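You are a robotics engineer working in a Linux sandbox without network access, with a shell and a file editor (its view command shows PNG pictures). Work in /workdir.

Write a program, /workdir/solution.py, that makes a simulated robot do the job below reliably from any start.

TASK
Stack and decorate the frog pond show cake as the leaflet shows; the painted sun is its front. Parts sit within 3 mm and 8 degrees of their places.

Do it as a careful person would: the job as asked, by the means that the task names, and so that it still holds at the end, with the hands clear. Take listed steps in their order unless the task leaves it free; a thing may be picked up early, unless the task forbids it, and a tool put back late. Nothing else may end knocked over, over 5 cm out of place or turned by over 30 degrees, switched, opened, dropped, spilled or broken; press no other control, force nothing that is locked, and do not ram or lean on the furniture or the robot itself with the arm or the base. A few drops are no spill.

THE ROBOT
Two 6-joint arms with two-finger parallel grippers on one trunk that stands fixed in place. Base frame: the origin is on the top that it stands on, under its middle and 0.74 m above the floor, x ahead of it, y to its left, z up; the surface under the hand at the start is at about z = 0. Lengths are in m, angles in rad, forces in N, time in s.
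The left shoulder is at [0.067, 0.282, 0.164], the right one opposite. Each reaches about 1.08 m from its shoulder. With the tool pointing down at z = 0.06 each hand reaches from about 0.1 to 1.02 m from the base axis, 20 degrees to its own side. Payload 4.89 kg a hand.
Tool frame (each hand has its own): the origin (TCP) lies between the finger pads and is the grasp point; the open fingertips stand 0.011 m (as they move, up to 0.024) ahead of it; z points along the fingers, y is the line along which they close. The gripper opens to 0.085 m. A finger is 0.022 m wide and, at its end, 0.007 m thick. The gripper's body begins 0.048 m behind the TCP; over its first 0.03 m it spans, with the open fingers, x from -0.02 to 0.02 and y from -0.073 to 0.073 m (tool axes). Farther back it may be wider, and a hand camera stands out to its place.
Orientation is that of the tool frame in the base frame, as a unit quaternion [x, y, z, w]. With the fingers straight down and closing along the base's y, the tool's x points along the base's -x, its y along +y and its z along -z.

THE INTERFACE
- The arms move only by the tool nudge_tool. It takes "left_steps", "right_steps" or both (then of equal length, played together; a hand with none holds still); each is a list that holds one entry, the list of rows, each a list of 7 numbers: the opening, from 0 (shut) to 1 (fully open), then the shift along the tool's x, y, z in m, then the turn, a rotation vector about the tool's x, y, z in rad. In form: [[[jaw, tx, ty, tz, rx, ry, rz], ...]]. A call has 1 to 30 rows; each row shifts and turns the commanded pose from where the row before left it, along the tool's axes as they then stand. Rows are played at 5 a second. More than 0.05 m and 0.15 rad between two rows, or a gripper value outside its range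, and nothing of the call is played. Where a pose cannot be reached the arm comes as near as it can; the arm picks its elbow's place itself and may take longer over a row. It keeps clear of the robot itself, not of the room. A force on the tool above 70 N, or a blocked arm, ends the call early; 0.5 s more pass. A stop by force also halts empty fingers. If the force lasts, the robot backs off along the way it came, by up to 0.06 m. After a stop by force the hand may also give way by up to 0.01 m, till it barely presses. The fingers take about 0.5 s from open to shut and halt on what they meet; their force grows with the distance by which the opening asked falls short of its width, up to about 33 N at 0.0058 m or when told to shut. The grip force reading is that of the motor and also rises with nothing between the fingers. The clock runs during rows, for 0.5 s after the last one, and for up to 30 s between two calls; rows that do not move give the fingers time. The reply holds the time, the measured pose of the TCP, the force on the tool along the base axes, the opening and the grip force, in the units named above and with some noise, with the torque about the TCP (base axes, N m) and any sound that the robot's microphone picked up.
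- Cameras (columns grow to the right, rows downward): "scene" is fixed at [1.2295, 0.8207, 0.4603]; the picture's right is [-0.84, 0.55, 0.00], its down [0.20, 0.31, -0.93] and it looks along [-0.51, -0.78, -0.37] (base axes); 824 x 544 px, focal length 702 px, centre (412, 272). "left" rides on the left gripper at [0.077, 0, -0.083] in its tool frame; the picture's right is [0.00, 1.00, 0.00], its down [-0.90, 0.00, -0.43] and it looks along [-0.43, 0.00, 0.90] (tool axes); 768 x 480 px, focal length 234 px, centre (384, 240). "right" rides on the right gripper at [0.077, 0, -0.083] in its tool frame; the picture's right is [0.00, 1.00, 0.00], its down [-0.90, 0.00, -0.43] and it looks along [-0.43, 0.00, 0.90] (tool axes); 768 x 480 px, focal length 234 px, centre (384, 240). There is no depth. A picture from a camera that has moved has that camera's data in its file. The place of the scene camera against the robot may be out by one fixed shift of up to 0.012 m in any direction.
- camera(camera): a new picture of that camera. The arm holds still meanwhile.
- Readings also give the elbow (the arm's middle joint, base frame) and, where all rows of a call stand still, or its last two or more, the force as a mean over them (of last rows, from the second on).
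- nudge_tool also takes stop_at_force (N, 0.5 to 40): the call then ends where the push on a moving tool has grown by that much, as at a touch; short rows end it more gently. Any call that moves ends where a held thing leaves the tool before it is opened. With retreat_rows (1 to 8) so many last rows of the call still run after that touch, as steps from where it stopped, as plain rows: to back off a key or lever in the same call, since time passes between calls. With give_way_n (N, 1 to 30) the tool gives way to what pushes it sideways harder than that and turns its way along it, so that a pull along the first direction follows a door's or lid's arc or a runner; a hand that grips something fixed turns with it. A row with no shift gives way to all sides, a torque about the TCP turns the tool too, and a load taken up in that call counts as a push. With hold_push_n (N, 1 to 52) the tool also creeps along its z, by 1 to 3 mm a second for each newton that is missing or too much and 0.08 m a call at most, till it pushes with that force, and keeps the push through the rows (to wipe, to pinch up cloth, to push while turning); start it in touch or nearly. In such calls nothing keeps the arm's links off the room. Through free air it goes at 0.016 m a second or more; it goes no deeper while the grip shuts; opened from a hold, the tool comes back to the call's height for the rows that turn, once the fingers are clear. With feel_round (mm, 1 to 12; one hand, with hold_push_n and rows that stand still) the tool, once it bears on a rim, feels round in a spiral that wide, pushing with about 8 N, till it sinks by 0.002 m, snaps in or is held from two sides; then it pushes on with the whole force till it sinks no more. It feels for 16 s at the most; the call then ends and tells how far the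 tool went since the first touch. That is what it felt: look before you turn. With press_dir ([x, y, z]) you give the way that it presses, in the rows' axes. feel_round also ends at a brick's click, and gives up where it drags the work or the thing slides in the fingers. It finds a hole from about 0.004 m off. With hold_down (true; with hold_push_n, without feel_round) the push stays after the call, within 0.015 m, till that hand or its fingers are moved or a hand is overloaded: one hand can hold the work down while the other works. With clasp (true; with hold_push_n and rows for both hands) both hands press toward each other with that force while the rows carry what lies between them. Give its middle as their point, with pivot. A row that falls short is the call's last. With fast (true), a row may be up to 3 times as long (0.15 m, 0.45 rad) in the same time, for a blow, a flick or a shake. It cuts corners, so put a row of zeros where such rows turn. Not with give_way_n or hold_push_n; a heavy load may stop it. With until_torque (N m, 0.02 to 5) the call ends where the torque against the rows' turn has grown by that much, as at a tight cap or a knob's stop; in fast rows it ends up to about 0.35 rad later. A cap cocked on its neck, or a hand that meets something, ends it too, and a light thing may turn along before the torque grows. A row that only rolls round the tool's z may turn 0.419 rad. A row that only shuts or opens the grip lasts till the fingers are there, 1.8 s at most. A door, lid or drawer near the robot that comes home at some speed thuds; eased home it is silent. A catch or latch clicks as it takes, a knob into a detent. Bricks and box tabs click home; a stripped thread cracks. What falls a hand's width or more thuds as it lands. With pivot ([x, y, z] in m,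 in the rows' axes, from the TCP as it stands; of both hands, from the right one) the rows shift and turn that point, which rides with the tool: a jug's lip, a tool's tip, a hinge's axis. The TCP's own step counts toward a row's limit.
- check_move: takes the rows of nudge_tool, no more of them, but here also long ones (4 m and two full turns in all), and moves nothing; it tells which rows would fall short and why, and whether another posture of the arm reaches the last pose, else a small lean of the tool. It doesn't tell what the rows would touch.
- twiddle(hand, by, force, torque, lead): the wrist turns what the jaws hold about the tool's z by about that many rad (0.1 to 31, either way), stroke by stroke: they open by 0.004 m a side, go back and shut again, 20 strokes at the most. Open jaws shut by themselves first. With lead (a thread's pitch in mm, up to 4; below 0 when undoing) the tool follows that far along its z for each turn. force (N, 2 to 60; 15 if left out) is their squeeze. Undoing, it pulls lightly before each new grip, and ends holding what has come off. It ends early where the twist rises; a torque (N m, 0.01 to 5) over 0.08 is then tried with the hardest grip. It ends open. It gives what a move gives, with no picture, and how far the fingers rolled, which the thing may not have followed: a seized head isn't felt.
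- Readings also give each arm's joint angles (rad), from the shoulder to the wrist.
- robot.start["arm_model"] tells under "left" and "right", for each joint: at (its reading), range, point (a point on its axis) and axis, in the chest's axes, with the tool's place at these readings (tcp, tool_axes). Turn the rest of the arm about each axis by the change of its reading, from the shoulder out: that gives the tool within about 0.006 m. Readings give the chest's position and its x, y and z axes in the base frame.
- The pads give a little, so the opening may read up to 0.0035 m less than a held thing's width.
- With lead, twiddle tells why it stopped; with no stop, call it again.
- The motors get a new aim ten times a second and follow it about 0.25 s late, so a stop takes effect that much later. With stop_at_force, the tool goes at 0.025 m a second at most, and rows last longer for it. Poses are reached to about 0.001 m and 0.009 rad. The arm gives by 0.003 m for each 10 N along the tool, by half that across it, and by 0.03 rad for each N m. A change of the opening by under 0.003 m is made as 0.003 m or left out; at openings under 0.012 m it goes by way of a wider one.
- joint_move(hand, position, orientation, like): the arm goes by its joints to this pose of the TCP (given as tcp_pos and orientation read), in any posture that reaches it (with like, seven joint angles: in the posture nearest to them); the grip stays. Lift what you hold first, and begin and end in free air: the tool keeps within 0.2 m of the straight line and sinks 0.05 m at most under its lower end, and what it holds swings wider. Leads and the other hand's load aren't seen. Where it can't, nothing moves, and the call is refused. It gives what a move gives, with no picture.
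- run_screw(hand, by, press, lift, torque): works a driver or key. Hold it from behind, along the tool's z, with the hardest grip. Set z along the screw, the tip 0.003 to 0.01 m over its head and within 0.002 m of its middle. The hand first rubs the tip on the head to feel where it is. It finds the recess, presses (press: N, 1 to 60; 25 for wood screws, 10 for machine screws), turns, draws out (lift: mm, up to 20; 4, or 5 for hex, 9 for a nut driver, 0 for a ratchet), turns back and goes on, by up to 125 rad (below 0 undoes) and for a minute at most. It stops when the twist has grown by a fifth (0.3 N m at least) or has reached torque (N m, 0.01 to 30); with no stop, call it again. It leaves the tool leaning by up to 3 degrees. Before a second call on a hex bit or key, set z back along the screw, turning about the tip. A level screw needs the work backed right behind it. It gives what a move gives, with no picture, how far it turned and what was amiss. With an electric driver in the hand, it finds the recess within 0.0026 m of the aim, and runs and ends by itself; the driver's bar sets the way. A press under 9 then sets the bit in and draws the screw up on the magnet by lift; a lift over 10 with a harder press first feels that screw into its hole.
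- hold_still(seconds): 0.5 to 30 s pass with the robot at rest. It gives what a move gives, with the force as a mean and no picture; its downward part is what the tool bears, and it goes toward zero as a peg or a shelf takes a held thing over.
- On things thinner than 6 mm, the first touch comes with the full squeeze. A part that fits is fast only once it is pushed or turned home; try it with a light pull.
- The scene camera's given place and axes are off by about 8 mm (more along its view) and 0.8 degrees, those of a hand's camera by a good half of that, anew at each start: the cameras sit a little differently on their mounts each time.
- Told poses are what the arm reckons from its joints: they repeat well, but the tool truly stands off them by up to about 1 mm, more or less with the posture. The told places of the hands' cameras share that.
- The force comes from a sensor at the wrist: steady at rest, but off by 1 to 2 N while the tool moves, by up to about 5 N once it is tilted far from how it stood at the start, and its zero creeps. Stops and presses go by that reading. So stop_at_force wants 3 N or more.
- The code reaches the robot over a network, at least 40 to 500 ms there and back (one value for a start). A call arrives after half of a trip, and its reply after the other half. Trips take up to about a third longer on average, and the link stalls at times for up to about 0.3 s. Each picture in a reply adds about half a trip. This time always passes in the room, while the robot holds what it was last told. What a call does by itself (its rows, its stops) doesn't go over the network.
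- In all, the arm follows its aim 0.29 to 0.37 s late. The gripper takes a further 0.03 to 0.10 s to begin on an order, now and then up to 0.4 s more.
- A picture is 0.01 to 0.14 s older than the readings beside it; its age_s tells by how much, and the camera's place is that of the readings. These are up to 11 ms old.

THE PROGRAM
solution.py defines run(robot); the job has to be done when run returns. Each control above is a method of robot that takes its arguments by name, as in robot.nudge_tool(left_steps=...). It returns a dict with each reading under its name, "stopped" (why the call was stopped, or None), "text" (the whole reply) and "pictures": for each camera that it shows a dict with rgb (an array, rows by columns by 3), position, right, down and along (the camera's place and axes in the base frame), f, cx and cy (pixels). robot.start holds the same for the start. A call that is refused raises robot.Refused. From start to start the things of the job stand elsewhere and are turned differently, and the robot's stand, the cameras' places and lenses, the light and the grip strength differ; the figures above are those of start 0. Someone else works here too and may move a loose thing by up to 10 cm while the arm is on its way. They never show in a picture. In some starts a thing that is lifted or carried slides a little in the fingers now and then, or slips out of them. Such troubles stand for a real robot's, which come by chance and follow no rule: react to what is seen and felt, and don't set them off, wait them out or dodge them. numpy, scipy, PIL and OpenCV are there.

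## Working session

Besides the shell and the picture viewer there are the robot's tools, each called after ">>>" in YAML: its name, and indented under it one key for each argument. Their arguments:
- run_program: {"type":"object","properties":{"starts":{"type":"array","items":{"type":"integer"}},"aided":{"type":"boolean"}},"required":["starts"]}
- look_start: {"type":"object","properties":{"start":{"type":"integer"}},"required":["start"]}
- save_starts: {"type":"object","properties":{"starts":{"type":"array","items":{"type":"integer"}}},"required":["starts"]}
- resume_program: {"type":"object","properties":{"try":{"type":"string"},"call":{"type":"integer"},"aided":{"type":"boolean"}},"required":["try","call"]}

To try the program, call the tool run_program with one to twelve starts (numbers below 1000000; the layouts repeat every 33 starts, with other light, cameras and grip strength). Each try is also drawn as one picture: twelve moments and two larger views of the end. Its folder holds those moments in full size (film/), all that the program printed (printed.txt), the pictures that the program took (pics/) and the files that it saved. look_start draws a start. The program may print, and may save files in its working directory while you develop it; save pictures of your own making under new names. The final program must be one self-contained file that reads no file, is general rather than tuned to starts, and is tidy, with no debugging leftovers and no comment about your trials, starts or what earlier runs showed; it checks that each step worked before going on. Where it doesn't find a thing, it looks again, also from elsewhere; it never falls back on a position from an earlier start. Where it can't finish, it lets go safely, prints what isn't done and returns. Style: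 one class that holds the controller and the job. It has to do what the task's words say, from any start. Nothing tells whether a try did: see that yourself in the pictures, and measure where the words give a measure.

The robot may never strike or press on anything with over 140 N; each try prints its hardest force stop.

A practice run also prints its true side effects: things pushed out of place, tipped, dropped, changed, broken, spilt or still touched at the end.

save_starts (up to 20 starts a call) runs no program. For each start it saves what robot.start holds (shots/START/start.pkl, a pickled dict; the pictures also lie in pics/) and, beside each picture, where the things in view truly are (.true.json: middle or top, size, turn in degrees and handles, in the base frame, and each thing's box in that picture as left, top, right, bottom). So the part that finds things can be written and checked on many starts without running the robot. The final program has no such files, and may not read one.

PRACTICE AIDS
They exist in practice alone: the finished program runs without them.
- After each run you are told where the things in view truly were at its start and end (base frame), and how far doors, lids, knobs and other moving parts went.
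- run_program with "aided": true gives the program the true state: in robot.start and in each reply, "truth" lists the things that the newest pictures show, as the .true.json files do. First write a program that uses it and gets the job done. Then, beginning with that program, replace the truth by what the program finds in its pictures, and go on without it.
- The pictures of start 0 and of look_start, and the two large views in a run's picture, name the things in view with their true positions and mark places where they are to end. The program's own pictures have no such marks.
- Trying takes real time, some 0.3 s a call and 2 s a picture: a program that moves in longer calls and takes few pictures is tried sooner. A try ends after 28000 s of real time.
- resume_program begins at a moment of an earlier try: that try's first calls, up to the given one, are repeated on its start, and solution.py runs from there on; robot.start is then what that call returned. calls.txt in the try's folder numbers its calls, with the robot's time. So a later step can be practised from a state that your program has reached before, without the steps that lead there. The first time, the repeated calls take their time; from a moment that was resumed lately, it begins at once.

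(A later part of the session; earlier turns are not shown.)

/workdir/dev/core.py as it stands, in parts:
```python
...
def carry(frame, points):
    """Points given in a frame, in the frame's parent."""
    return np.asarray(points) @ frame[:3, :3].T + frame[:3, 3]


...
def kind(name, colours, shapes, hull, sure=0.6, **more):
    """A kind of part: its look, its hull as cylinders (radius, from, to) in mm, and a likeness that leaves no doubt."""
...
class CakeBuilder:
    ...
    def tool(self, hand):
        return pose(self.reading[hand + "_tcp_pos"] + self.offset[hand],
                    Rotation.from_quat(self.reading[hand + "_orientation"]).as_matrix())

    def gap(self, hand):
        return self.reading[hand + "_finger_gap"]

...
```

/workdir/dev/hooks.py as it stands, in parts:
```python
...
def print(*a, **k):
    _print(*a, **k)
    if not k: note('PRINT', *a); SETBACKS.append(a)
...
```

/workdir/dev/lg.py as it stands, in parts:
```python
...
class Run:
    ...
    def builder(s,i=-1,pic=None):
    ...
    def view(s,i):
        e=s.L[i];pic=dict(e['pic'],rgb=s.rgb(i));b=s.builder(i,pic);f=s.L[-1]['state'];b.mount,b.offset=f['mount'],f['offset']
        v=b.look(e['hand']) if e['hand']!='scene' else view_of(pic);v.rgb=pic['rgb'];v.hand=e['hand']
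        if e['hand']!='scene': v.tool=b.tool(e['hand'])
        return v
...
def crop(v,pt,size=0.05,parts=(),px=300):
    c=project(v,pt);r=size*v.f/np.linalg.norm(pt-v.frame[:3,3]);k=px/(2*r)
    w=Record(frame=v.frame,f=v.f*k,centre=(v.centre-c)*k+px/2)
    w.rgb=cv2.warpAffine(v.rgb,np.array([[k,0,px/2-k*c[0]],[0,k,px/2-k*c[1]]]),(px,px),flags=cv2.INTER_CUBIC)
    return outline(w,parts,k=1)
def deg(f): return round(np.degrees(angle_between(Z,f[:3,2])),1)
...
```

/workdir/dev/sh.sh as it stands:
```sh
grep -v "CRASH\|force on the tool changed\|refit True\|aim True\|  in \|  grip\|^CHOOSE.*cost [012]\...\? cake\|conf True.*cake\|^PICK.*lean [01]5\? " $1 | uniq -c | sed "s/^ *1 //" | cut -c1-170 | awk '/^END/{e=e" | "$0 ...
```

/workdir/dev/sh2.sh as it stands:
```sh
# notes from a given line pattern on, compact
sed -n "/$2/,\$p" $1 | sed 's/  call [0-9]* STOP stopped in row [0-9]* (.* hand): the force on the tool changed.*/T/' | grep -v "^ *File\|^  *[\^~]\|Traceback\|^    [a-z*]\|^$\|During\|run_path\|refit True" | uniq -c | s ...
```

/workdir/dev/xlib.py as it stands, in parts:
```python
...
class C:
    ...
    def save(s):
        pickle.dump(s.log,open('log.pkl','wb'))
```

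>>> run_program:
  starts: [61,62,63,64,65,66]

```text
start 61: the program ran to its end; ended at 1084 s after 509 calls; force stops 0; side effects: none; picture: runs/019_start61/film.png
truly, at the start (base frame, m): show cake base middle [0.694, 0.049, 0.041], turned 86.0 degrees; middle cake tier middle [0.648, -0.369, 0.047], turned 29.0 degrees; small cake tier middle [0.918, -0.237, 0.023], turned 177.0 degrees; cake candle middle [0.737, -0.18, 0.043], turned 88.0 degrees; cake candle middle [0.739, -0.126, 0.043], turned 88.0 degrees; cake candle middle [0.683, -0.178, 0.043], turned 88.0 degrees; cake candle middle [0.685, -0.124, 0.043], turned 88.0 degrees; cake pillar middle [0.858, -0.266, 0.034], turned 155.0 degrees; cake pillar middle [0.811, -0.186, 0.034], turned 149.0 degrees; cake pillar middle [0.914, -0.153, 0.034], turned 87.0 degrees; cake pillar middle [0.806, -0.235, 0.034], turned 43.0 degrees; sugar lily pad middle [0.763, 0.492, 0.014], turned 104.0 degrees; sugar lily pad middle [0.904, 0.13, 0.014], turned -93.0 degrees; sugar lily pad middle [0.755, 0.207, 0.009], turned 2.0 degrees; sugar water lily middle [0.818, 0.164, 0.018], turned 153.0 degrees; sugar water lily middle [0.887, -0.014, 0.018], turned 104.0 degrees
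truly, at the end (base frame, m): show cake base middle [0.693, 0.049, 0.041], turned 86.0 degrees; middle cake tier middle [0.692, 0.05, 0.171], turned -94.0 degrees; small cake tier middle [0.692, 0.051, 0.209], turned 171.0 degrees; cake candle middle [0.731, 0.047, 0.204], turned 38.0 degrees; cake candle middle [0.689, 0.01, 0.204], turned 114.0 degrees; cake candle middle [0.695, 0.09, 0.204], turned 128.0 degrees; cake candle middle [0.652, 0.054, 0.204], turned 54.0 degrees; cake pillar middle [0.719, 0.019, 0.098], turned 151.0 degrees; cake pillar middle [0.723, 0.075, 0.098], turned 144.0 degrees; cake pillar middle [0.667, 0.079, 0.098], turned 83.0 degrees; cake pillar middle [0.663, 0.024, 0.098], turned 39.0 degrees; sugar lily pad middle [0.734, -0.016, 0.078], turned 145.0 degrees; sugar lily pad middle [0.768, 0.068, 0.078], turned -97.0 degrees; sugar lily pad middle [0.699, 0.126, 0.078], turned -24.0 degrees; sugar water lily middle [0.765, 0.02, 0.082], turned 133.0 degrees; sugar water lily middle [0.688, -0.028, 0.082], turned 114.0 degrees

start 62: the program ran to its end; ended at 2102 s after 1240 calls; force stops 0; side effects: show middle is still touched; picture: runs/019_start62/film.png
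truly, at the start (base frame, m): show cake base middle [0.815, 0.029, 0.041], turned 179.0 degrees; middle cake tier middle [0.682, -0.307, 0.047], turned 160.0 degrees; small cake tier middle [0.976, -0.239, 0.023], turned 140.0 degrees; cake candle middle [0.876, -0.187, 0.043], turned 90.0 degrees; cake candle middle [0.876, -0.133, 0.043], turned 90.0 degrees; cake candle middle [0.822, -0.187, 0.043], turned 90.0 degrees; cake candle middle [0.822, -0.133, 0.043], turned 90.0 degrees; cake pillar middle [0.802, -0.287, 0.034], turned 139.0 degrees; cake pillar middle [0.626, -0.059, 0.034], turned 163.0 degrees; cake pillar middle [0.868, -0.406, 0.034], turned 173.0 degrees; cake pillar middle [0.905, -0.292, 0.034], turned 151.0 degrees; sugar lily pad middle [0.849, 0.199, 0.014], turned 12.0 degrees; sugar lily pad middle [0.949, 0.198, 0.014], turned 179.0 degrees; sugar lily pad middle [0.976, 0.092, 0.014], turned -111.0 degrees; sugar water lily middle [0.98, 0.307, 0.018], turned -113.0 degrees; sugar water lily middle [0.673, 0.194, 0.018], turned 114.0 degrees
truly, at the end (base frame, m): show cake base middle [0.815, 0.03, 0.041], turned 179.0 degrees; middle cake tier middle [0.812, 0.028, 0.209], turned -177.0 degrees; small cake tier middle [0.976, -0.239, 0.023], turned 140.0 degrees; cake candle middle [0.876, -0.187, 0.043], turned 90.0 degrees; cake candle middle [0.876, -0.133, 0.043], turned 90.0 degrees; cake candle middle [0.822, -0.187, 0.043], turned 90.0 degrees; cake candle middle [0.822, -0.133, 0.043], turned 90.0 degrees; cake pillar middle [0.787, 0.058, 0.098], turned 137.0 degrees; cake pillar middle [0.844, 0.057, 0.098], turned 148.0 degrees; cake pillar middle [0.787, 0.002, 0.098], turned 165.0 degrees; cake pillar middle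 [0.843, 0.001, 0.098], turned 150.0 degrees; sugar lily pad middle [0.738, 0.03, 0.078], turned 25.0 degrees; sugar lily pad middle [0.793, 0.103, 0.078], turned 147.0 degrees; sugar lily pad middle [0.878, 0.073, 0.078], turned 102.0 degrees; sugar water lily middle [0.892, 0.028, 0.082], turned -160.0 degrees; sugar water lily middle [0.841, 0.103, 0.082], turned 23.0 degrees
setback: the left hand was stopped: stopped in row 6 (left hand): the arm was blocked (upper arm on something outside); the commanded pose is now the measured one
setback: the lily pad is not where it was
setback: the hole was not found
setback: the hole was not found
setback: the hole was not found
setback: the hole was not found
setback: the hole was not found
setback: the hole was not found
setback: the hole was not found
setback: the hole was not found

                   ~~~~~~~~~~~~~~~~~^^^^^^^^^^^^^
  File "solution.py", line 2241, in f
    if s.b.reading['time'] > 2100 or len(SETBACKS) > 11: raise RuntimeError('practice cap')
                                                         ^^^^^^^^^^^^^^^^^^^^^^^^^^^^^^^^^^
RuntimeError: practice cap

start 63: the program ran to its end; ended at 1007 s after 487 calls; force stops 0; side effects: none; picture: runs/019_start63/film.png
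truly, at the start (base frame, m): show cake base middle [0.735, 0.038, 0.041], turned 1.0 degrees; middle cake tier middle [0.693, -0.433, 0.047], turned 74.0 degrees; small cake tier middle [0.917, -0.097, 0.023], turned -78.0 degrees; cake candle middle [0.832, -0.203, 0.043], turned 98.0 degrees; cake candle middle [0.824, -0.149, 0.043], turned 98.0 degrees; cake candle middle [0.778, -0.21, 0.043], turned 98.0 degrees; cake candle middle [0.771, -0.157, 0.043], turned 98.0 degrees; cake pillar middle [0.834, -0.421, 0.034], turned -119.0 degrees; cake pillar middle [0.631, -0.306, 0.034], turned -36.0 degrees; cake pillar middle [0.932, -0.16, 0.034], turned -66.0 degrees; cake pillar middle [0.828, -0.323, 0.034], turned 58.0 degrees; sugar lily pad middle [0.891, 0.066, 0.014], turned -79.0 degrees; sugar lily pad middle [0.949, 0.071, 0.014], turned 171.0 degrees; sugar lily pad middle [0.91, 0.128, 0.014], turned -108.0 degrees; sugar water lily middle [0.849, 0.503, 0.018], turned -141.0 degrees; sugar water lily middle [0.63, 0.448, 0.018], turned 47.0 degrees
truly, at the end (base frame, m): show cake base middle [0.735, 0.038, 0.041], turned 1.0 degrees; middle cake tier middle [0.734, 0.039, 0.171], turned -178.0 degrees; small cake tier middle [0.734, 0.039, 0.209], turned -76.0 degrees; cake candle middle [0.733, 0.079, 0.204], turned 130.0 degrees; cake candle middle [0.694, 0.037, 0.204], turned 70.0 degrees; cake candle middle [0.774, 0.04, 0.204], turned 54.0 degrees; cake candle middle [0.735, -0.002, 0.204], turned 130.0 degrees; cake pillar middle [0.708, 0.009, 0.098], turned -118.0 degrees; cake pillar middle [0.706, 0.066, 0.098], turned -37.0 degrees; cake pillar middle [0.762, 0.067, 0.098], turned -65.0 degrees; cake pillar middle [0.763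, 0.011, 0.098], turned -16.0 degrees; sugar lily pad middle [0.76, -0.035, 0.078], turned -35.0 degrees; sugar lily pad middle [0.673, -0.009, 0.078], turned -113.0 degrees; sugar lily pad middle [0.812, 0.039, 0.078], turned -122.0 degrees; sugar water lily middle [0.799, -0.006, 0.082], turned 144.0 degrees; sugar water lily middle [0.713, -0.036, 0.082], turned -58.0 degrees
setback: the middle tier is not where it was

start 64: the program ran to its end; ended at 1060 s after 462 calls; force stops 0; side effects: none; picture: runs/019_start64/film.png
truly, at the start (base frame, m): show cake base middle [0.607, 0.063, 0.041], turned 83.0 degrees; middle cake tier middle [0.524, -0.348, 0.047], turned -168.0 degrees; small cake tier middle [0.766, -0.178, 0.023], turned 95.0 degrees; cake candle middle [0.662, -0.221, 0.043], turned 95.0 degrees; cake candle middle [0.657, -0.167, 0.043], turned 95.0 degrees; cake candle middle [0.608, -0.226, 0.043], turned 95.0 degrees; cake candle middle [0.604, -0.172, 0.043], turned 95.0 degrees; cake pillar middle [0.413, -0.156, 0.034], turned 106.0 degrees; cake pillar middle [0.415, -0.267, 0.034], turned -59.0 degrees; cake pillar middle [0.438, -0.078, 0.034], turned 81.0 degrees; cake pillar middle [0.543, -0.144, 0.04], turned -35.0 degrees; sugar lily pad middle [0.783, 0.027, 0.014], turned 29.0 degrees; sugar lily pad middle [0.366, 0.324, 0.014], turned -127.0 degrees; sugar lily pad middle [0.782, 0.135, 0.014], turned 25.0 degrees; sugar water lily middle [0.411, 0.197, 0.018], turned 96.0 degrees; sugar water lily middle [0.772, 0.232, 0.018], turned 43.0 degrees
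truly, at the end (base frame, m): show cake base middle [0.608, 0.063, 0.041], turned 83.0 degrees; middle cake tier middle [0.608, 0.065, 0.171], turned 84.0 degrees; small cake tier middle [0.608, 0.065, 0.209], turned 133.0 degrees; cake candle middle [0.613, 0.105, 0.204], turned 15.0 degrees; cake candle middle [0.569, 0.07, 0.204], turned 89.0 degrees; cake candle middle [0.648, 0.06, 0.204], turned 44.0 degrees; cake candle middle [0.604, 0.025, 0.204], turned 119.0 degrees; cake pillar middle [0.633, 0.033, 0.098], turned 100.0 degrees; cake pillar middle [0.577, 0.039, 0.098], turned -66.0 degrees; cake pillar middle [0.639, 0.088, 0.098], turned 72.0 degrees; cake pillar middle [0.583, 0.095, 0.098], turned -44.0 degrees; sugar lily pad middle [0.683, 0.079, 0.078], turned 22.0 degrees; sugar lily pad middle [0.617, 0.14, 0.078], turned -119.0 degrees; sugar lily pad middle [0.645, -0.004, 0.078], turned -56.0 degrees; sugar water lily middle [0.678, 0.031, 0.082], turned 104.0 degrees; sugar water lily middle [0.599, -0.014, 0.082], turned 21.0 degrees

start 65: the program ran to its end; ended at 757 s after 223 calls; force stops 0; side effects: show pad1 is still touched; picture: runs/019_start65/film.png
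truly, at the start (base frame, m): show cake base middle [0.587, 0.038, 0.041], turned 7.0 degrees; middle cake tier middle [0.55, -0.412, 0.047], turned 143.0 degrees; small cake tier middle [0.745, -0.375, 0.023], turned 133.0 degrees; cake candle middle [0.636, -0.233, 0.043], turned 75.0 degrees; cake candle middle [0.65, -0.181, 0.043], turned 75.0 degrees; cake candle middle [0.584, -0.22, 0.043], turned 75.0 degrees; cake candle middle [0.598, -0.167, 0.043], turned 75.0 degrees; cake pillar middle [0.775, -0.246, 0.034], turned 154.0 degrees; cake pillar middle [0.76, -0.01, 0.034], turned -173.0 degrees; cake pillar middle [0.637, -0.307, 0.034], turned -1.0 degrees; cake pillar middle [0.756, -0.139, 0.034], turned -116.0 degrees; sugar lily pad middle [0.569, 0.472, 0.014], turned -53.0 degrees; sugar lily pad middle [0.762, 0.079, 0.014], turned 54.0 degrees; sugar lily pad middle [0.782, 0.207, 0.014], turned 33.0 degrees; sugar water lily middle [0.699, 0.455, 0.018], turned 111.0 degrees; sugar water lily middle [0.41, 0.033, 0.018], turned 114.0 degrees
truly, at the end (base frame, m): show cake base middle [0.587, 0.038, 0.041], turned 7.0 degrees; middle cake tier middle [0.55, -0.412, 0.047], turned 143.0 degrees; small cake tier middle [0.745, -0.375, 0.023], turned 133.0 degrees; cake candle middle [0.636, -0.233, 0.043], turned 75.0 degrees; cake candle middle [0.65, -0.181, 0.043], turned 75.0 degrees; cake candle middle [0.584, -0.22, 0.043], turned 75.0 degrees; cake candle middle [0.598, -0.167, 0.043], turned 75.0 degrees; cake pillar middle [0.563, 0.007, 0.098], turned 161.0 degrees; cake pillar middle [0.555, 0.062, 0.098], turned -180.0 degrees; cake pillar middle [0.618, 0.013, 0.098], turned -9.0 degrees; cake pillar middle [0.611, 0.069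, 0.098], turned -125.0 degrees; sugar lily pad middle [0.498, 0.477, 0.054], turned -137.0 degrees; sugar lily pad middle [0.531, -0.015, 0.078], turned 44.0 degrees; sugar lily pad middle [0.62, -0.032, 0.078], turned 86.0 degrees; sugar water lily middle [0.699, 0.455, 0.018], turned 111.0 degrees; sugar water lily middle [0.41, 0.033, 0.018], turned 114.0 degrees
setback: what the hand closed on is not as wide as a lily pad
setback: the left hand has no clear way
setback: the left hand has no clear way
setback: the left hand has no clear way
setback: the left hand has no clear way
setback: the left hand has no clear way
setback: the left hand has no clear way
setback: the left hand has no clear way
setback: the left hand has no clear way
setback: the left hand has no clear way
setback: the lily pad can not be placed with this grip
setback: the lily pad can not be placed with this grip
^^^^^^^^^^^^^^^^^^^^^^^^^^^^^^^^^^^^^^^^^^^^^^^^^^
  File "solution.py", line 2241, in f
    if s.b.reading['time'] > 2100 or len(SETBACKS) > 11: raise RuntimeError('practice cap')
                                                         ^^^^^^^^^^^^^^^^^^^^^^^^^^^^^^^^^^
RuntimeError: practice cap

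start 66: the program ran to its end; ended at 1084 s after 476 calls; force stops 0; side effects: none; picture: runs/019_start66/film.png
truly, at the start (base frame, m): show cake base middle [0.717, 0.062, 0.041], turned -105.0 degrees; middle cake tier middle [0.647, -0.322, 0.047], turned 6.0 degrees; small cake tier middle [0.834, -0.338, 0.023], turned -179.0 degrees; cake candle middle [0.845, -0.21, 0.043], turned 85.0 degrees; cake candle middle [0.85, -0.157, 0.043], turned 85.0 degrees; cake candle middle [0.791, -0.206, 0.043], turned 85.0 degrees; cake candle middle [0.796, -0.152, 0.043], turned 85.0 degrees; cake pillar middle [0.814, -0.272, 0.034], turned -75.0 degrees; cake pillar middle [0.602, -0.121, 0.034], turned 117.0 degrees; cake pillar middle [0.906, -0.189, 0.034], turned -131.0 degrees; cake pillar middle [0.923, -0.112, 0.034], turned 109.0 degrees; sugar lily pad middle [0.928, 0.272, 0.014], turned -171.0 degrees; sugar lily pad middle [0.645, 0.477, 0.014], turned 46.0 degrees; sugar lily pad middle [0.935, 0.181, 0.014], turned 83.0 degrees; sugar water lily middle [0.925, -0.051, 0.018], turned -105.0 degrees; sugar water lily middle [0.55, 0.349, 0.018], turned -58.0 degrees
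truly, at the end (base frame, m): show cake base middle [0.716, 0.061, 0.041], turned -105.0 degrees; middle cake tier middle [0.715, 0.061, 0.171], turned 75.0 degrees; small cake tier middle [0.715, 0.061, 0.209], turned -180.0 degrees; cake candle middle [0.754, 0.051, 0.204], turned 40.0 degrees; cake candle middle [0.705, 0.023, 0.204], turned 100.0 degrees; cake candle middle [0.726, 0.101, 0.204], turned 114.0 degrees; cake candle middle [0.677, 0.072, 0.204], turned 40.0 degrees; cake pillar middle [0.736, 0.026, 0.098], turned -76.0 degrees; cake pillar middle [0.682, 0.042, 0.098], turned 117.0 degrees; cake pillar middle [0.751, 0.081, 0.098], turned -132.0 degrees; cake pillar middle [0.696, 0.096, 0.098], turned 107.0 degrees; sugar lily pad middle [0.639, 0.058, 0.078], turned 174.0 degrees; sugar lily pad middle [0.696, -0.013, 0.078], turned 46.0 degrees; sugar lily pad middle [0.689, 0.133, 0.078], turned 54.0 degrees; sugar water lily middle [0.652, 0.104, 0.082], turned -91.0 degrees; sugar water lily middle [0.656, 0.013, 0.082], turned 77.0 degrees
```

```bash
cd /workdir/dev; cat > sum.sh <<'E'
for s in $2; do echo "== $s"; sh sh.sh ../runs/$1_start$s/notes.txt | grep -v "^FORGET [345][0-9] \|^SEARCH [345][0-9] \|^CHOOSE.*cost [345]\...\? cake\|^PICK.* 0.0 sc.*lean [0-3]\|^PRINT.*was stopped" | cut -c1-125; done
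E
sh sum.sh 019 "61 63 64 66"; echo; grep -B8 -A3 "blocked" ../runs/019_start62/notes.txt | head -14 | cut -c1-130; sh sh2.sh ../runs/019_start62/notes.txt "PICK.*middle" 14;  sh sh2.sh ../runs/019_start65/notes.txt "PICK.*lily pad" 100 | tail -26
```

```text
== 61
PICK 126-138 pic34 left lily pad [756.4 220.4   1.5] 57.0 sc 0.89 lean 45 spin 90 gap 29.9 Fz -0.2
CHOOSE left water lily [818.4 165.8  35.6] 178.5 cost 8.44 TABLE cpu 68
PICK 196-207 pic47 left water lily [817.8 164.6  35. ] 180.0 sc 0.67 lean 125 spin 90 gap 5.9 Fz -0.1
PICK 415-425 pic88 right candle [ 737.1 -178.5   11.7] 0.0 sc 0.71 lean 5 spin 90 gap 9.9 Fz -0.3
PICK 441-452 pic94 right candle [ 682.8 -176.8   11.7] 0.0 sc 0.71 lean 5 spin 90 gap 9.9 Fz -0.4
cpu 149 sim 1084.2 calls 509 pics 107

== 63
  refit False middle tier pic71 [ 693.4 -434.     0. ] 0.0 0.8
FORGET 318 pic71 middle tier [ 693.4 -434.     0. ] 0.8
PRINT setback: the middle tier is not where it was
SEARCH 321 pic72 missing [] t 676
  aim False [0. 0. 0.]
PICK 417-428 pic95 right candle [ 831.7 -203.4   11.7] 0.0 sc 0.72 lean 5 spin 90 gap 10.0 Fz 0.3
cpu 144 sim 1006.5 calls 487 pics 108

== 64
PICK 399-410 pic87 right candle [ 662.7 -220.4   12.4] 0.0 sc 0.69 lean 5 spin 90 gap 9.9 Fz -0.9
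PICK 441-449 pic95 right candle [ 657.3 -166.9   12.4] 0.0 sc 0.67 lean 5 spin 90 gap 9.9 Fz 0.1
cpu 188 sim 1060.0 calls 462 pics 99

== 66
PICK 388-397 pic89 right candle [ 844.1 -210.8   11.9] 0.0 sc 0.74 lean 5 spin 90 gap 10.0 Fz -0.4
cpu 167 sim 1084.3 calls 476 pics 107


PICK 152-162 pic40 left lily pad [850. 200.   0.] 0.0 sc 0.92 lean 0 spin 90 gap 30.0 Fz -0.1
  grip pic41 [-0.  -0.1  1.6] [ 0. -0.  0.] sc 0.95
  aim True [-0.   0.5  0.1]
  in [-0.1  0.5 -1.2] F [-0.6  2.   5.8] calls 7
  conf True pic42 0.96 [0. 0. 0.] cake t 380
CHOOSE left lily pad [977.9  93.4   0.1] 3.0 cost 5.61 cake cpu 64
  refit True lily pad pic43 [976.1  92.6   0. ] 0.0 0.93
  refit True lily pad pic44 [976.3  92.9   0. ] 0.0 0.91
  call 180 STOP stopped in row 6 (left hand): the arm was blocked (upper arm on something outside); the commanded pose is now the 
PRINT setback: the left hand was stopped: stopped in row 6 (left hand): the arm was blocked (upper arm on something outside); the 
CHOOSE left lily pad [976.3  92.9   0. ] 0.0 cost 6.2 cake cpu 66
  refit True lily pad pic45 [976.1  92.5   0. ] 0.0 0.94
FORGET 185 pic46 lily pad [976.1  92.5   0. ] 0.94
PICK 1228-1237 pic97 right middle tier [ 683.1 -307.2   -0. ] 0.0 sc 0.93 lean 15 spin 15 gap 12.0 Fz -2.9
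  aim True [-0.5  0.1  0. ]
RuntimeError: practice cap
PRINT 
RuntimeError: practice cap
cpu 146 sim 2102.1 calls 1240 pics 100
CHOOSE left lily pad [498.5 477.5  29.2] 179.8 cost 9.82 TABLE cpu 80
PRINT setback: the left hand has no clear way
CHOOSE left lily pad [498.5 477.7  28. ] 180.0 cost 9.99 TABLE cpu 106
PRINT setback: the left hand has no clear way
CHOOSE left lily pad [498.4 477.7  28. ] 180.0 cost 10.04 TABLE cpu 135
PRINT setback: the left hand has no clear way
CHOOSE left lily pad [498.4 477.7  28. ] 180.0 cost 10.1 TABLE cpu 161
PRINT setback: the left hand has no clear way
CHOOSE left lily pad [498.4 477.7  28. ] 180.0 cost 10.26 TABLE cpu 193
PRINT setback: the left hand has no clear way
CHOOSE left lily pad [498.3 477.7  28. ] 180.0 cost 10.33 TABLE cpu 219
PRINT setback: the left hand has no clear way
CHOOSE left lily pad [498.4 477.8  28. ] 180.0 cost 10.65 TABLE cpu 246
PRINT setback: the left hand has no clear way
CHOOSE left lily pad [498.4 478.   28. ] 180.0 cost 10.54 TABLE cpu 271
PRINT setback: the left hand has no clear way
CHOOSE left lily pad [498.5 477.8  28. ] 180.0 cost 10.7 TABLE cpu 294
PRINT setback: the left hand has no clear way
CHOOSE left lily pad [498.3 477.7  28. ] 180.0 cost 10.85 TABLE cpu 317
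PICK 212-222 pic56 left lily pad [498.3 477.8  28. ] 180.0 sc 0.82 lean 140 spin 90 gap 6.0 Fz 0.3
      2 PRINT setback: the lily pad can not be placed with this grip
        **{hand + "_steps": [[[float(value) for value in (jaw, *row)] for row in rows]]}, **options)
RuntimeError: practice cap
PRINT ^^^^^^^^^^^^^^^^^^^^^^^^^^^^^^^^^^^^^^^^^^^^^^^^^^
RuntimeError: practice cap
cpu 368 sim 756.6 calls 223 pics 58
```

```bash
cd /workdir/dev; sh sh2.sh ../runs/019_start62/notes.txt "FORGET 185" 200 | sed -n '1,8p;/CHOOSE right middle/,$p' | head -40; echo; sh sh2.sh ../runs/019_start65/notes.txt "CHOOSE.*lily pad" 22 | tail -12
```

```text
      2 FORGET 185 pic46 lily pad [976.1  92.5   0. ] 0.94
PRINT setback: the lily pad is not where it was
SEARCH 190 pic48 missing [] t 418
CHOOSE left lily pad [992.  144.1  28.7] 179.3 cost 9.49 TABLE cpu 73
PICK 190-201 pic50 left lily pad [991.6 144.6  28. ] 180.0 sc 0.83 lean 125 spin 90 gap 6.0 Fz -1.4
  aim True [0. 0. 0.]
CHOOSE left lily pad [605.8 463.5  10.3] 75.2 cost 3.73 cake cpu 79
PICK 208-217 pic53 left lily pad [608.3 464.    1.5] 57.0 sc 0.84 lean 15 spin 90 gap 30.0 Fz -1.0
CHOOSE right middle tier [ 683.  -306.6    0.4] 1.1 cost 0.28 cake cpu 146
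PICK 1228-1237 pic97 right middle tier [ 683.1 -307.2   -0. ] 0.0 sc 0.93 lean 15 spin 15 gap 12.0 Fz -2.9
  aim True [-0.5  0.1  0. ]
RuntimeError: practice cap
PRINT 
RuntimeError: practice cap
cpu 146 sim 2102.1 calls 1240 pics 100

  in [0.7 0.2 1.6] F [ 0.1  0.3 -0.2] calls 6
  conf True pic40 0.94 [0. 0. 0.] cake t 377
CHOOSE left lily pad [568.7 472.6  -0.7] 1.1 cost 2.19 cake cpu 60
FORGET 178 pic42 lily pad [568.2 471.8   0. ] 0.89
PRINT setback: what the hand closed on is not as wide as a lily pad
SEARCH 183 pic44 missing [] t 417
CHOOSE left lily pad [498.5 477.5  29.2] 179.8 cost 9.82 TABLE cpu 80
PRINT setback: the left hand has no clear way
CHOOSE left lily pad [498.5 477.7  28. ] 180.0 cost 9.99 TABLE cpu 106
PRINT setback: the left hand has no clear way
CHOOSE left lily pad [498.4 477.7  28. ] 180.0 cost 10.04 TABLE cpu 135
PRINT setback: the left hand has no clear way
```

```bash
cd /workdir/dev; sh sh2.sh ../runs/019_start62/notes.txt "PICK 208" 200 | grep -n "" | sed -n '1,200p' | grep -B7 -A26 -m1 "hole was not" | cut -c1-130
```

```text
1:PICK 208-217 pic53 left lily pad [608.3 464.    1.5] 57.0 sc 0.84 lean 15 spin 90 gap 30.0 Fz -1.0
2:  grip pic54 [ -3.1   0.1 -11.7] [-0.  0.  0.] sc 0.96
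3:  aim True [-0.3 -0.2  0. ]
4:13T;PRINT setback: the hole was not found
5:  grip pic55 [-0.1  0.  -0.3] [-0.1  0.   0. ] sc 0.95
6:  aim True [ 0.1 -0.   0.1]
7:14T;PRINT setback: the hole was not found
8:  grip pic56 [0. 0. 0.] [0. 0. 0.] sc 0.95
9:  aim True [ 0.5 -0.3 -0. ]
10:12T;PRINT setback: the hole was not found
11:  grip pic57 [0.2 0.4 0.6] [ 0.1 -0.  -0. ] sc 0.91
12:  aim True [ 0.1 -0.   0. ]
13:13T;PRINT setback: the hole was not found
14:FORGET 644 pic57 lily pad [609.8 454.2   8.5] 0.91
15:SEARCH 648 pic59 missing [] t 1124
16:CHOOSE left lily pad [609.9 459.    1.5] 55.7 cost 2.86 cake cpu 88
17:PICK 648-657 pic61 left lily pad [610.  458.7   1.5] 57.0 sc 0.89 lean 30 spin 90 gap 30.0 Fz -0.6
18:  grip pic62 [ 2.4 -0.1 -4. ] [ 0. -0.  0.] sc 0.98
19:  aim True [-0.4  2.4 -0.7]
20:11T;PRINT setback: the hole was not found
21:  grip pic63 [-0.  -0.2 -0.1] [0. 0. 0.] sc 0.99
22:  aim True [ 0.3  0.  -0.3]
23:10T;PRINT setback: the hole was not found
24:  grip pic64 [ 0.1  0.1 -0.2] [-0. -0. -0.] sc 0.99
25:  aim True [-0.9 -0.4 -0.1]
26:16T;PRINT setback: the hole was not found
27:  grip pic65 [-0.2 -0.   0.5] [-0. -0. -0.] sc 0.97
28:  aim True [-2.3  1.  -0.1]
29:11T;PRINT setback: the hole was not found
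30:FORGET 1079 pic65 lily pad [610.7 455.    3.1] 0.97
```

```bash
cd /workdir/dev; cat > d10.py <<'E'
from lg import *
r=Run(sys.argv[1]);ims=[]
for a in sys.argv[2:]:
    i=int(a);v=r.view(i);b=r.builder(i);h=v.hand;p=b.held[h]
    if p:
        p.frame=v.tool@p.in_hand; q=r.builder(i+1).held[h]
        pt=carry(p.frame,p.kind.middle);print(i,'in_hand',p.in_hand[:3,3],round(180-deg(p.in_hand)),'tool',v.tool[:3,3],v.tool[:3,2], 'gap',b.gap(h))
    else:
        q=r.builder(i+1).held[h]
        b2=r.builder(i+1); p=min(b.parts,key=lambda p:np.linalg.norm(p.frame[:3,3]-q.frame[:3,3])) if q else min(b.parts,key=lambda p:np.linalg.norm(p.frame[:2,3]-v.tool[:2,3]));p=q or p
        pt=carry(p.frame,p.kind.middle)
    ims.append(np.vstack([crop(v,pt,0.045,[],260),crop(v,pt,0.045,[p],260)]))
Image.fromarray(np.hstack(ims)).save('/workdir/v/a.png')
E
python d10.py 019_start62 53 54 56 61 62; sh sh2.sh ../runs/019_start62/notes.txt "FORGET 1079" 10
```

```text
54 in_hand [0.0061 0.     0.0434] 15 tool [0.876  0.071  0.1636] [ 0.2238  0.1248 -0.9666] gap 0.0295
56 in_hand [0.0029 0.0001 0.0313] 15 tool [0.8791 0.0785 0.1533] [-0.0098 -0.2622 -0.965 ] gap 0.0295
62 in_hand [-0.0058  0.      0.0412] 30 tool [0.8808 0.0896 0.1611] [-0.0089 -0.5061 -0.8624] gap 0.0295
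FORGET 1079 pic65 lily pad [610.7 455.    3.1] 0.97
SEARCH 1083 pic67 missing [] t 1766
CHOOSE left lily pad [611.4 455.6   1. ] 56.3 cost 3.6 cake cpu 96
PICK 1083-1094 pic69 left lily pad [611.1 455.4   1.5] 57.0 sc 0.89 lean 45 spin 90 gap 30.0 Fz -0.1
  grip pic70 [-0.4  0.8 -0.4] [-0. -0.  0.] sc 0.72
  aim True [ 1.2 -0.   0.4]
  in [0.8 0.1 6.9] F [1.2 0.4 1.6] calls 6
  conf True pic71 0.94 [-0.  0.  0.] cake t 1813
CHOOSE left water lily [670.3 198.    0.1] 8.5 cost 1.44 cake cpu 105
PICK 1105-1115 pic73 left water lily [673.4 195.3   0. ] 0.0 sc 0.79 lean 0 spin 90 gap 27.5 Fz 0.4
```

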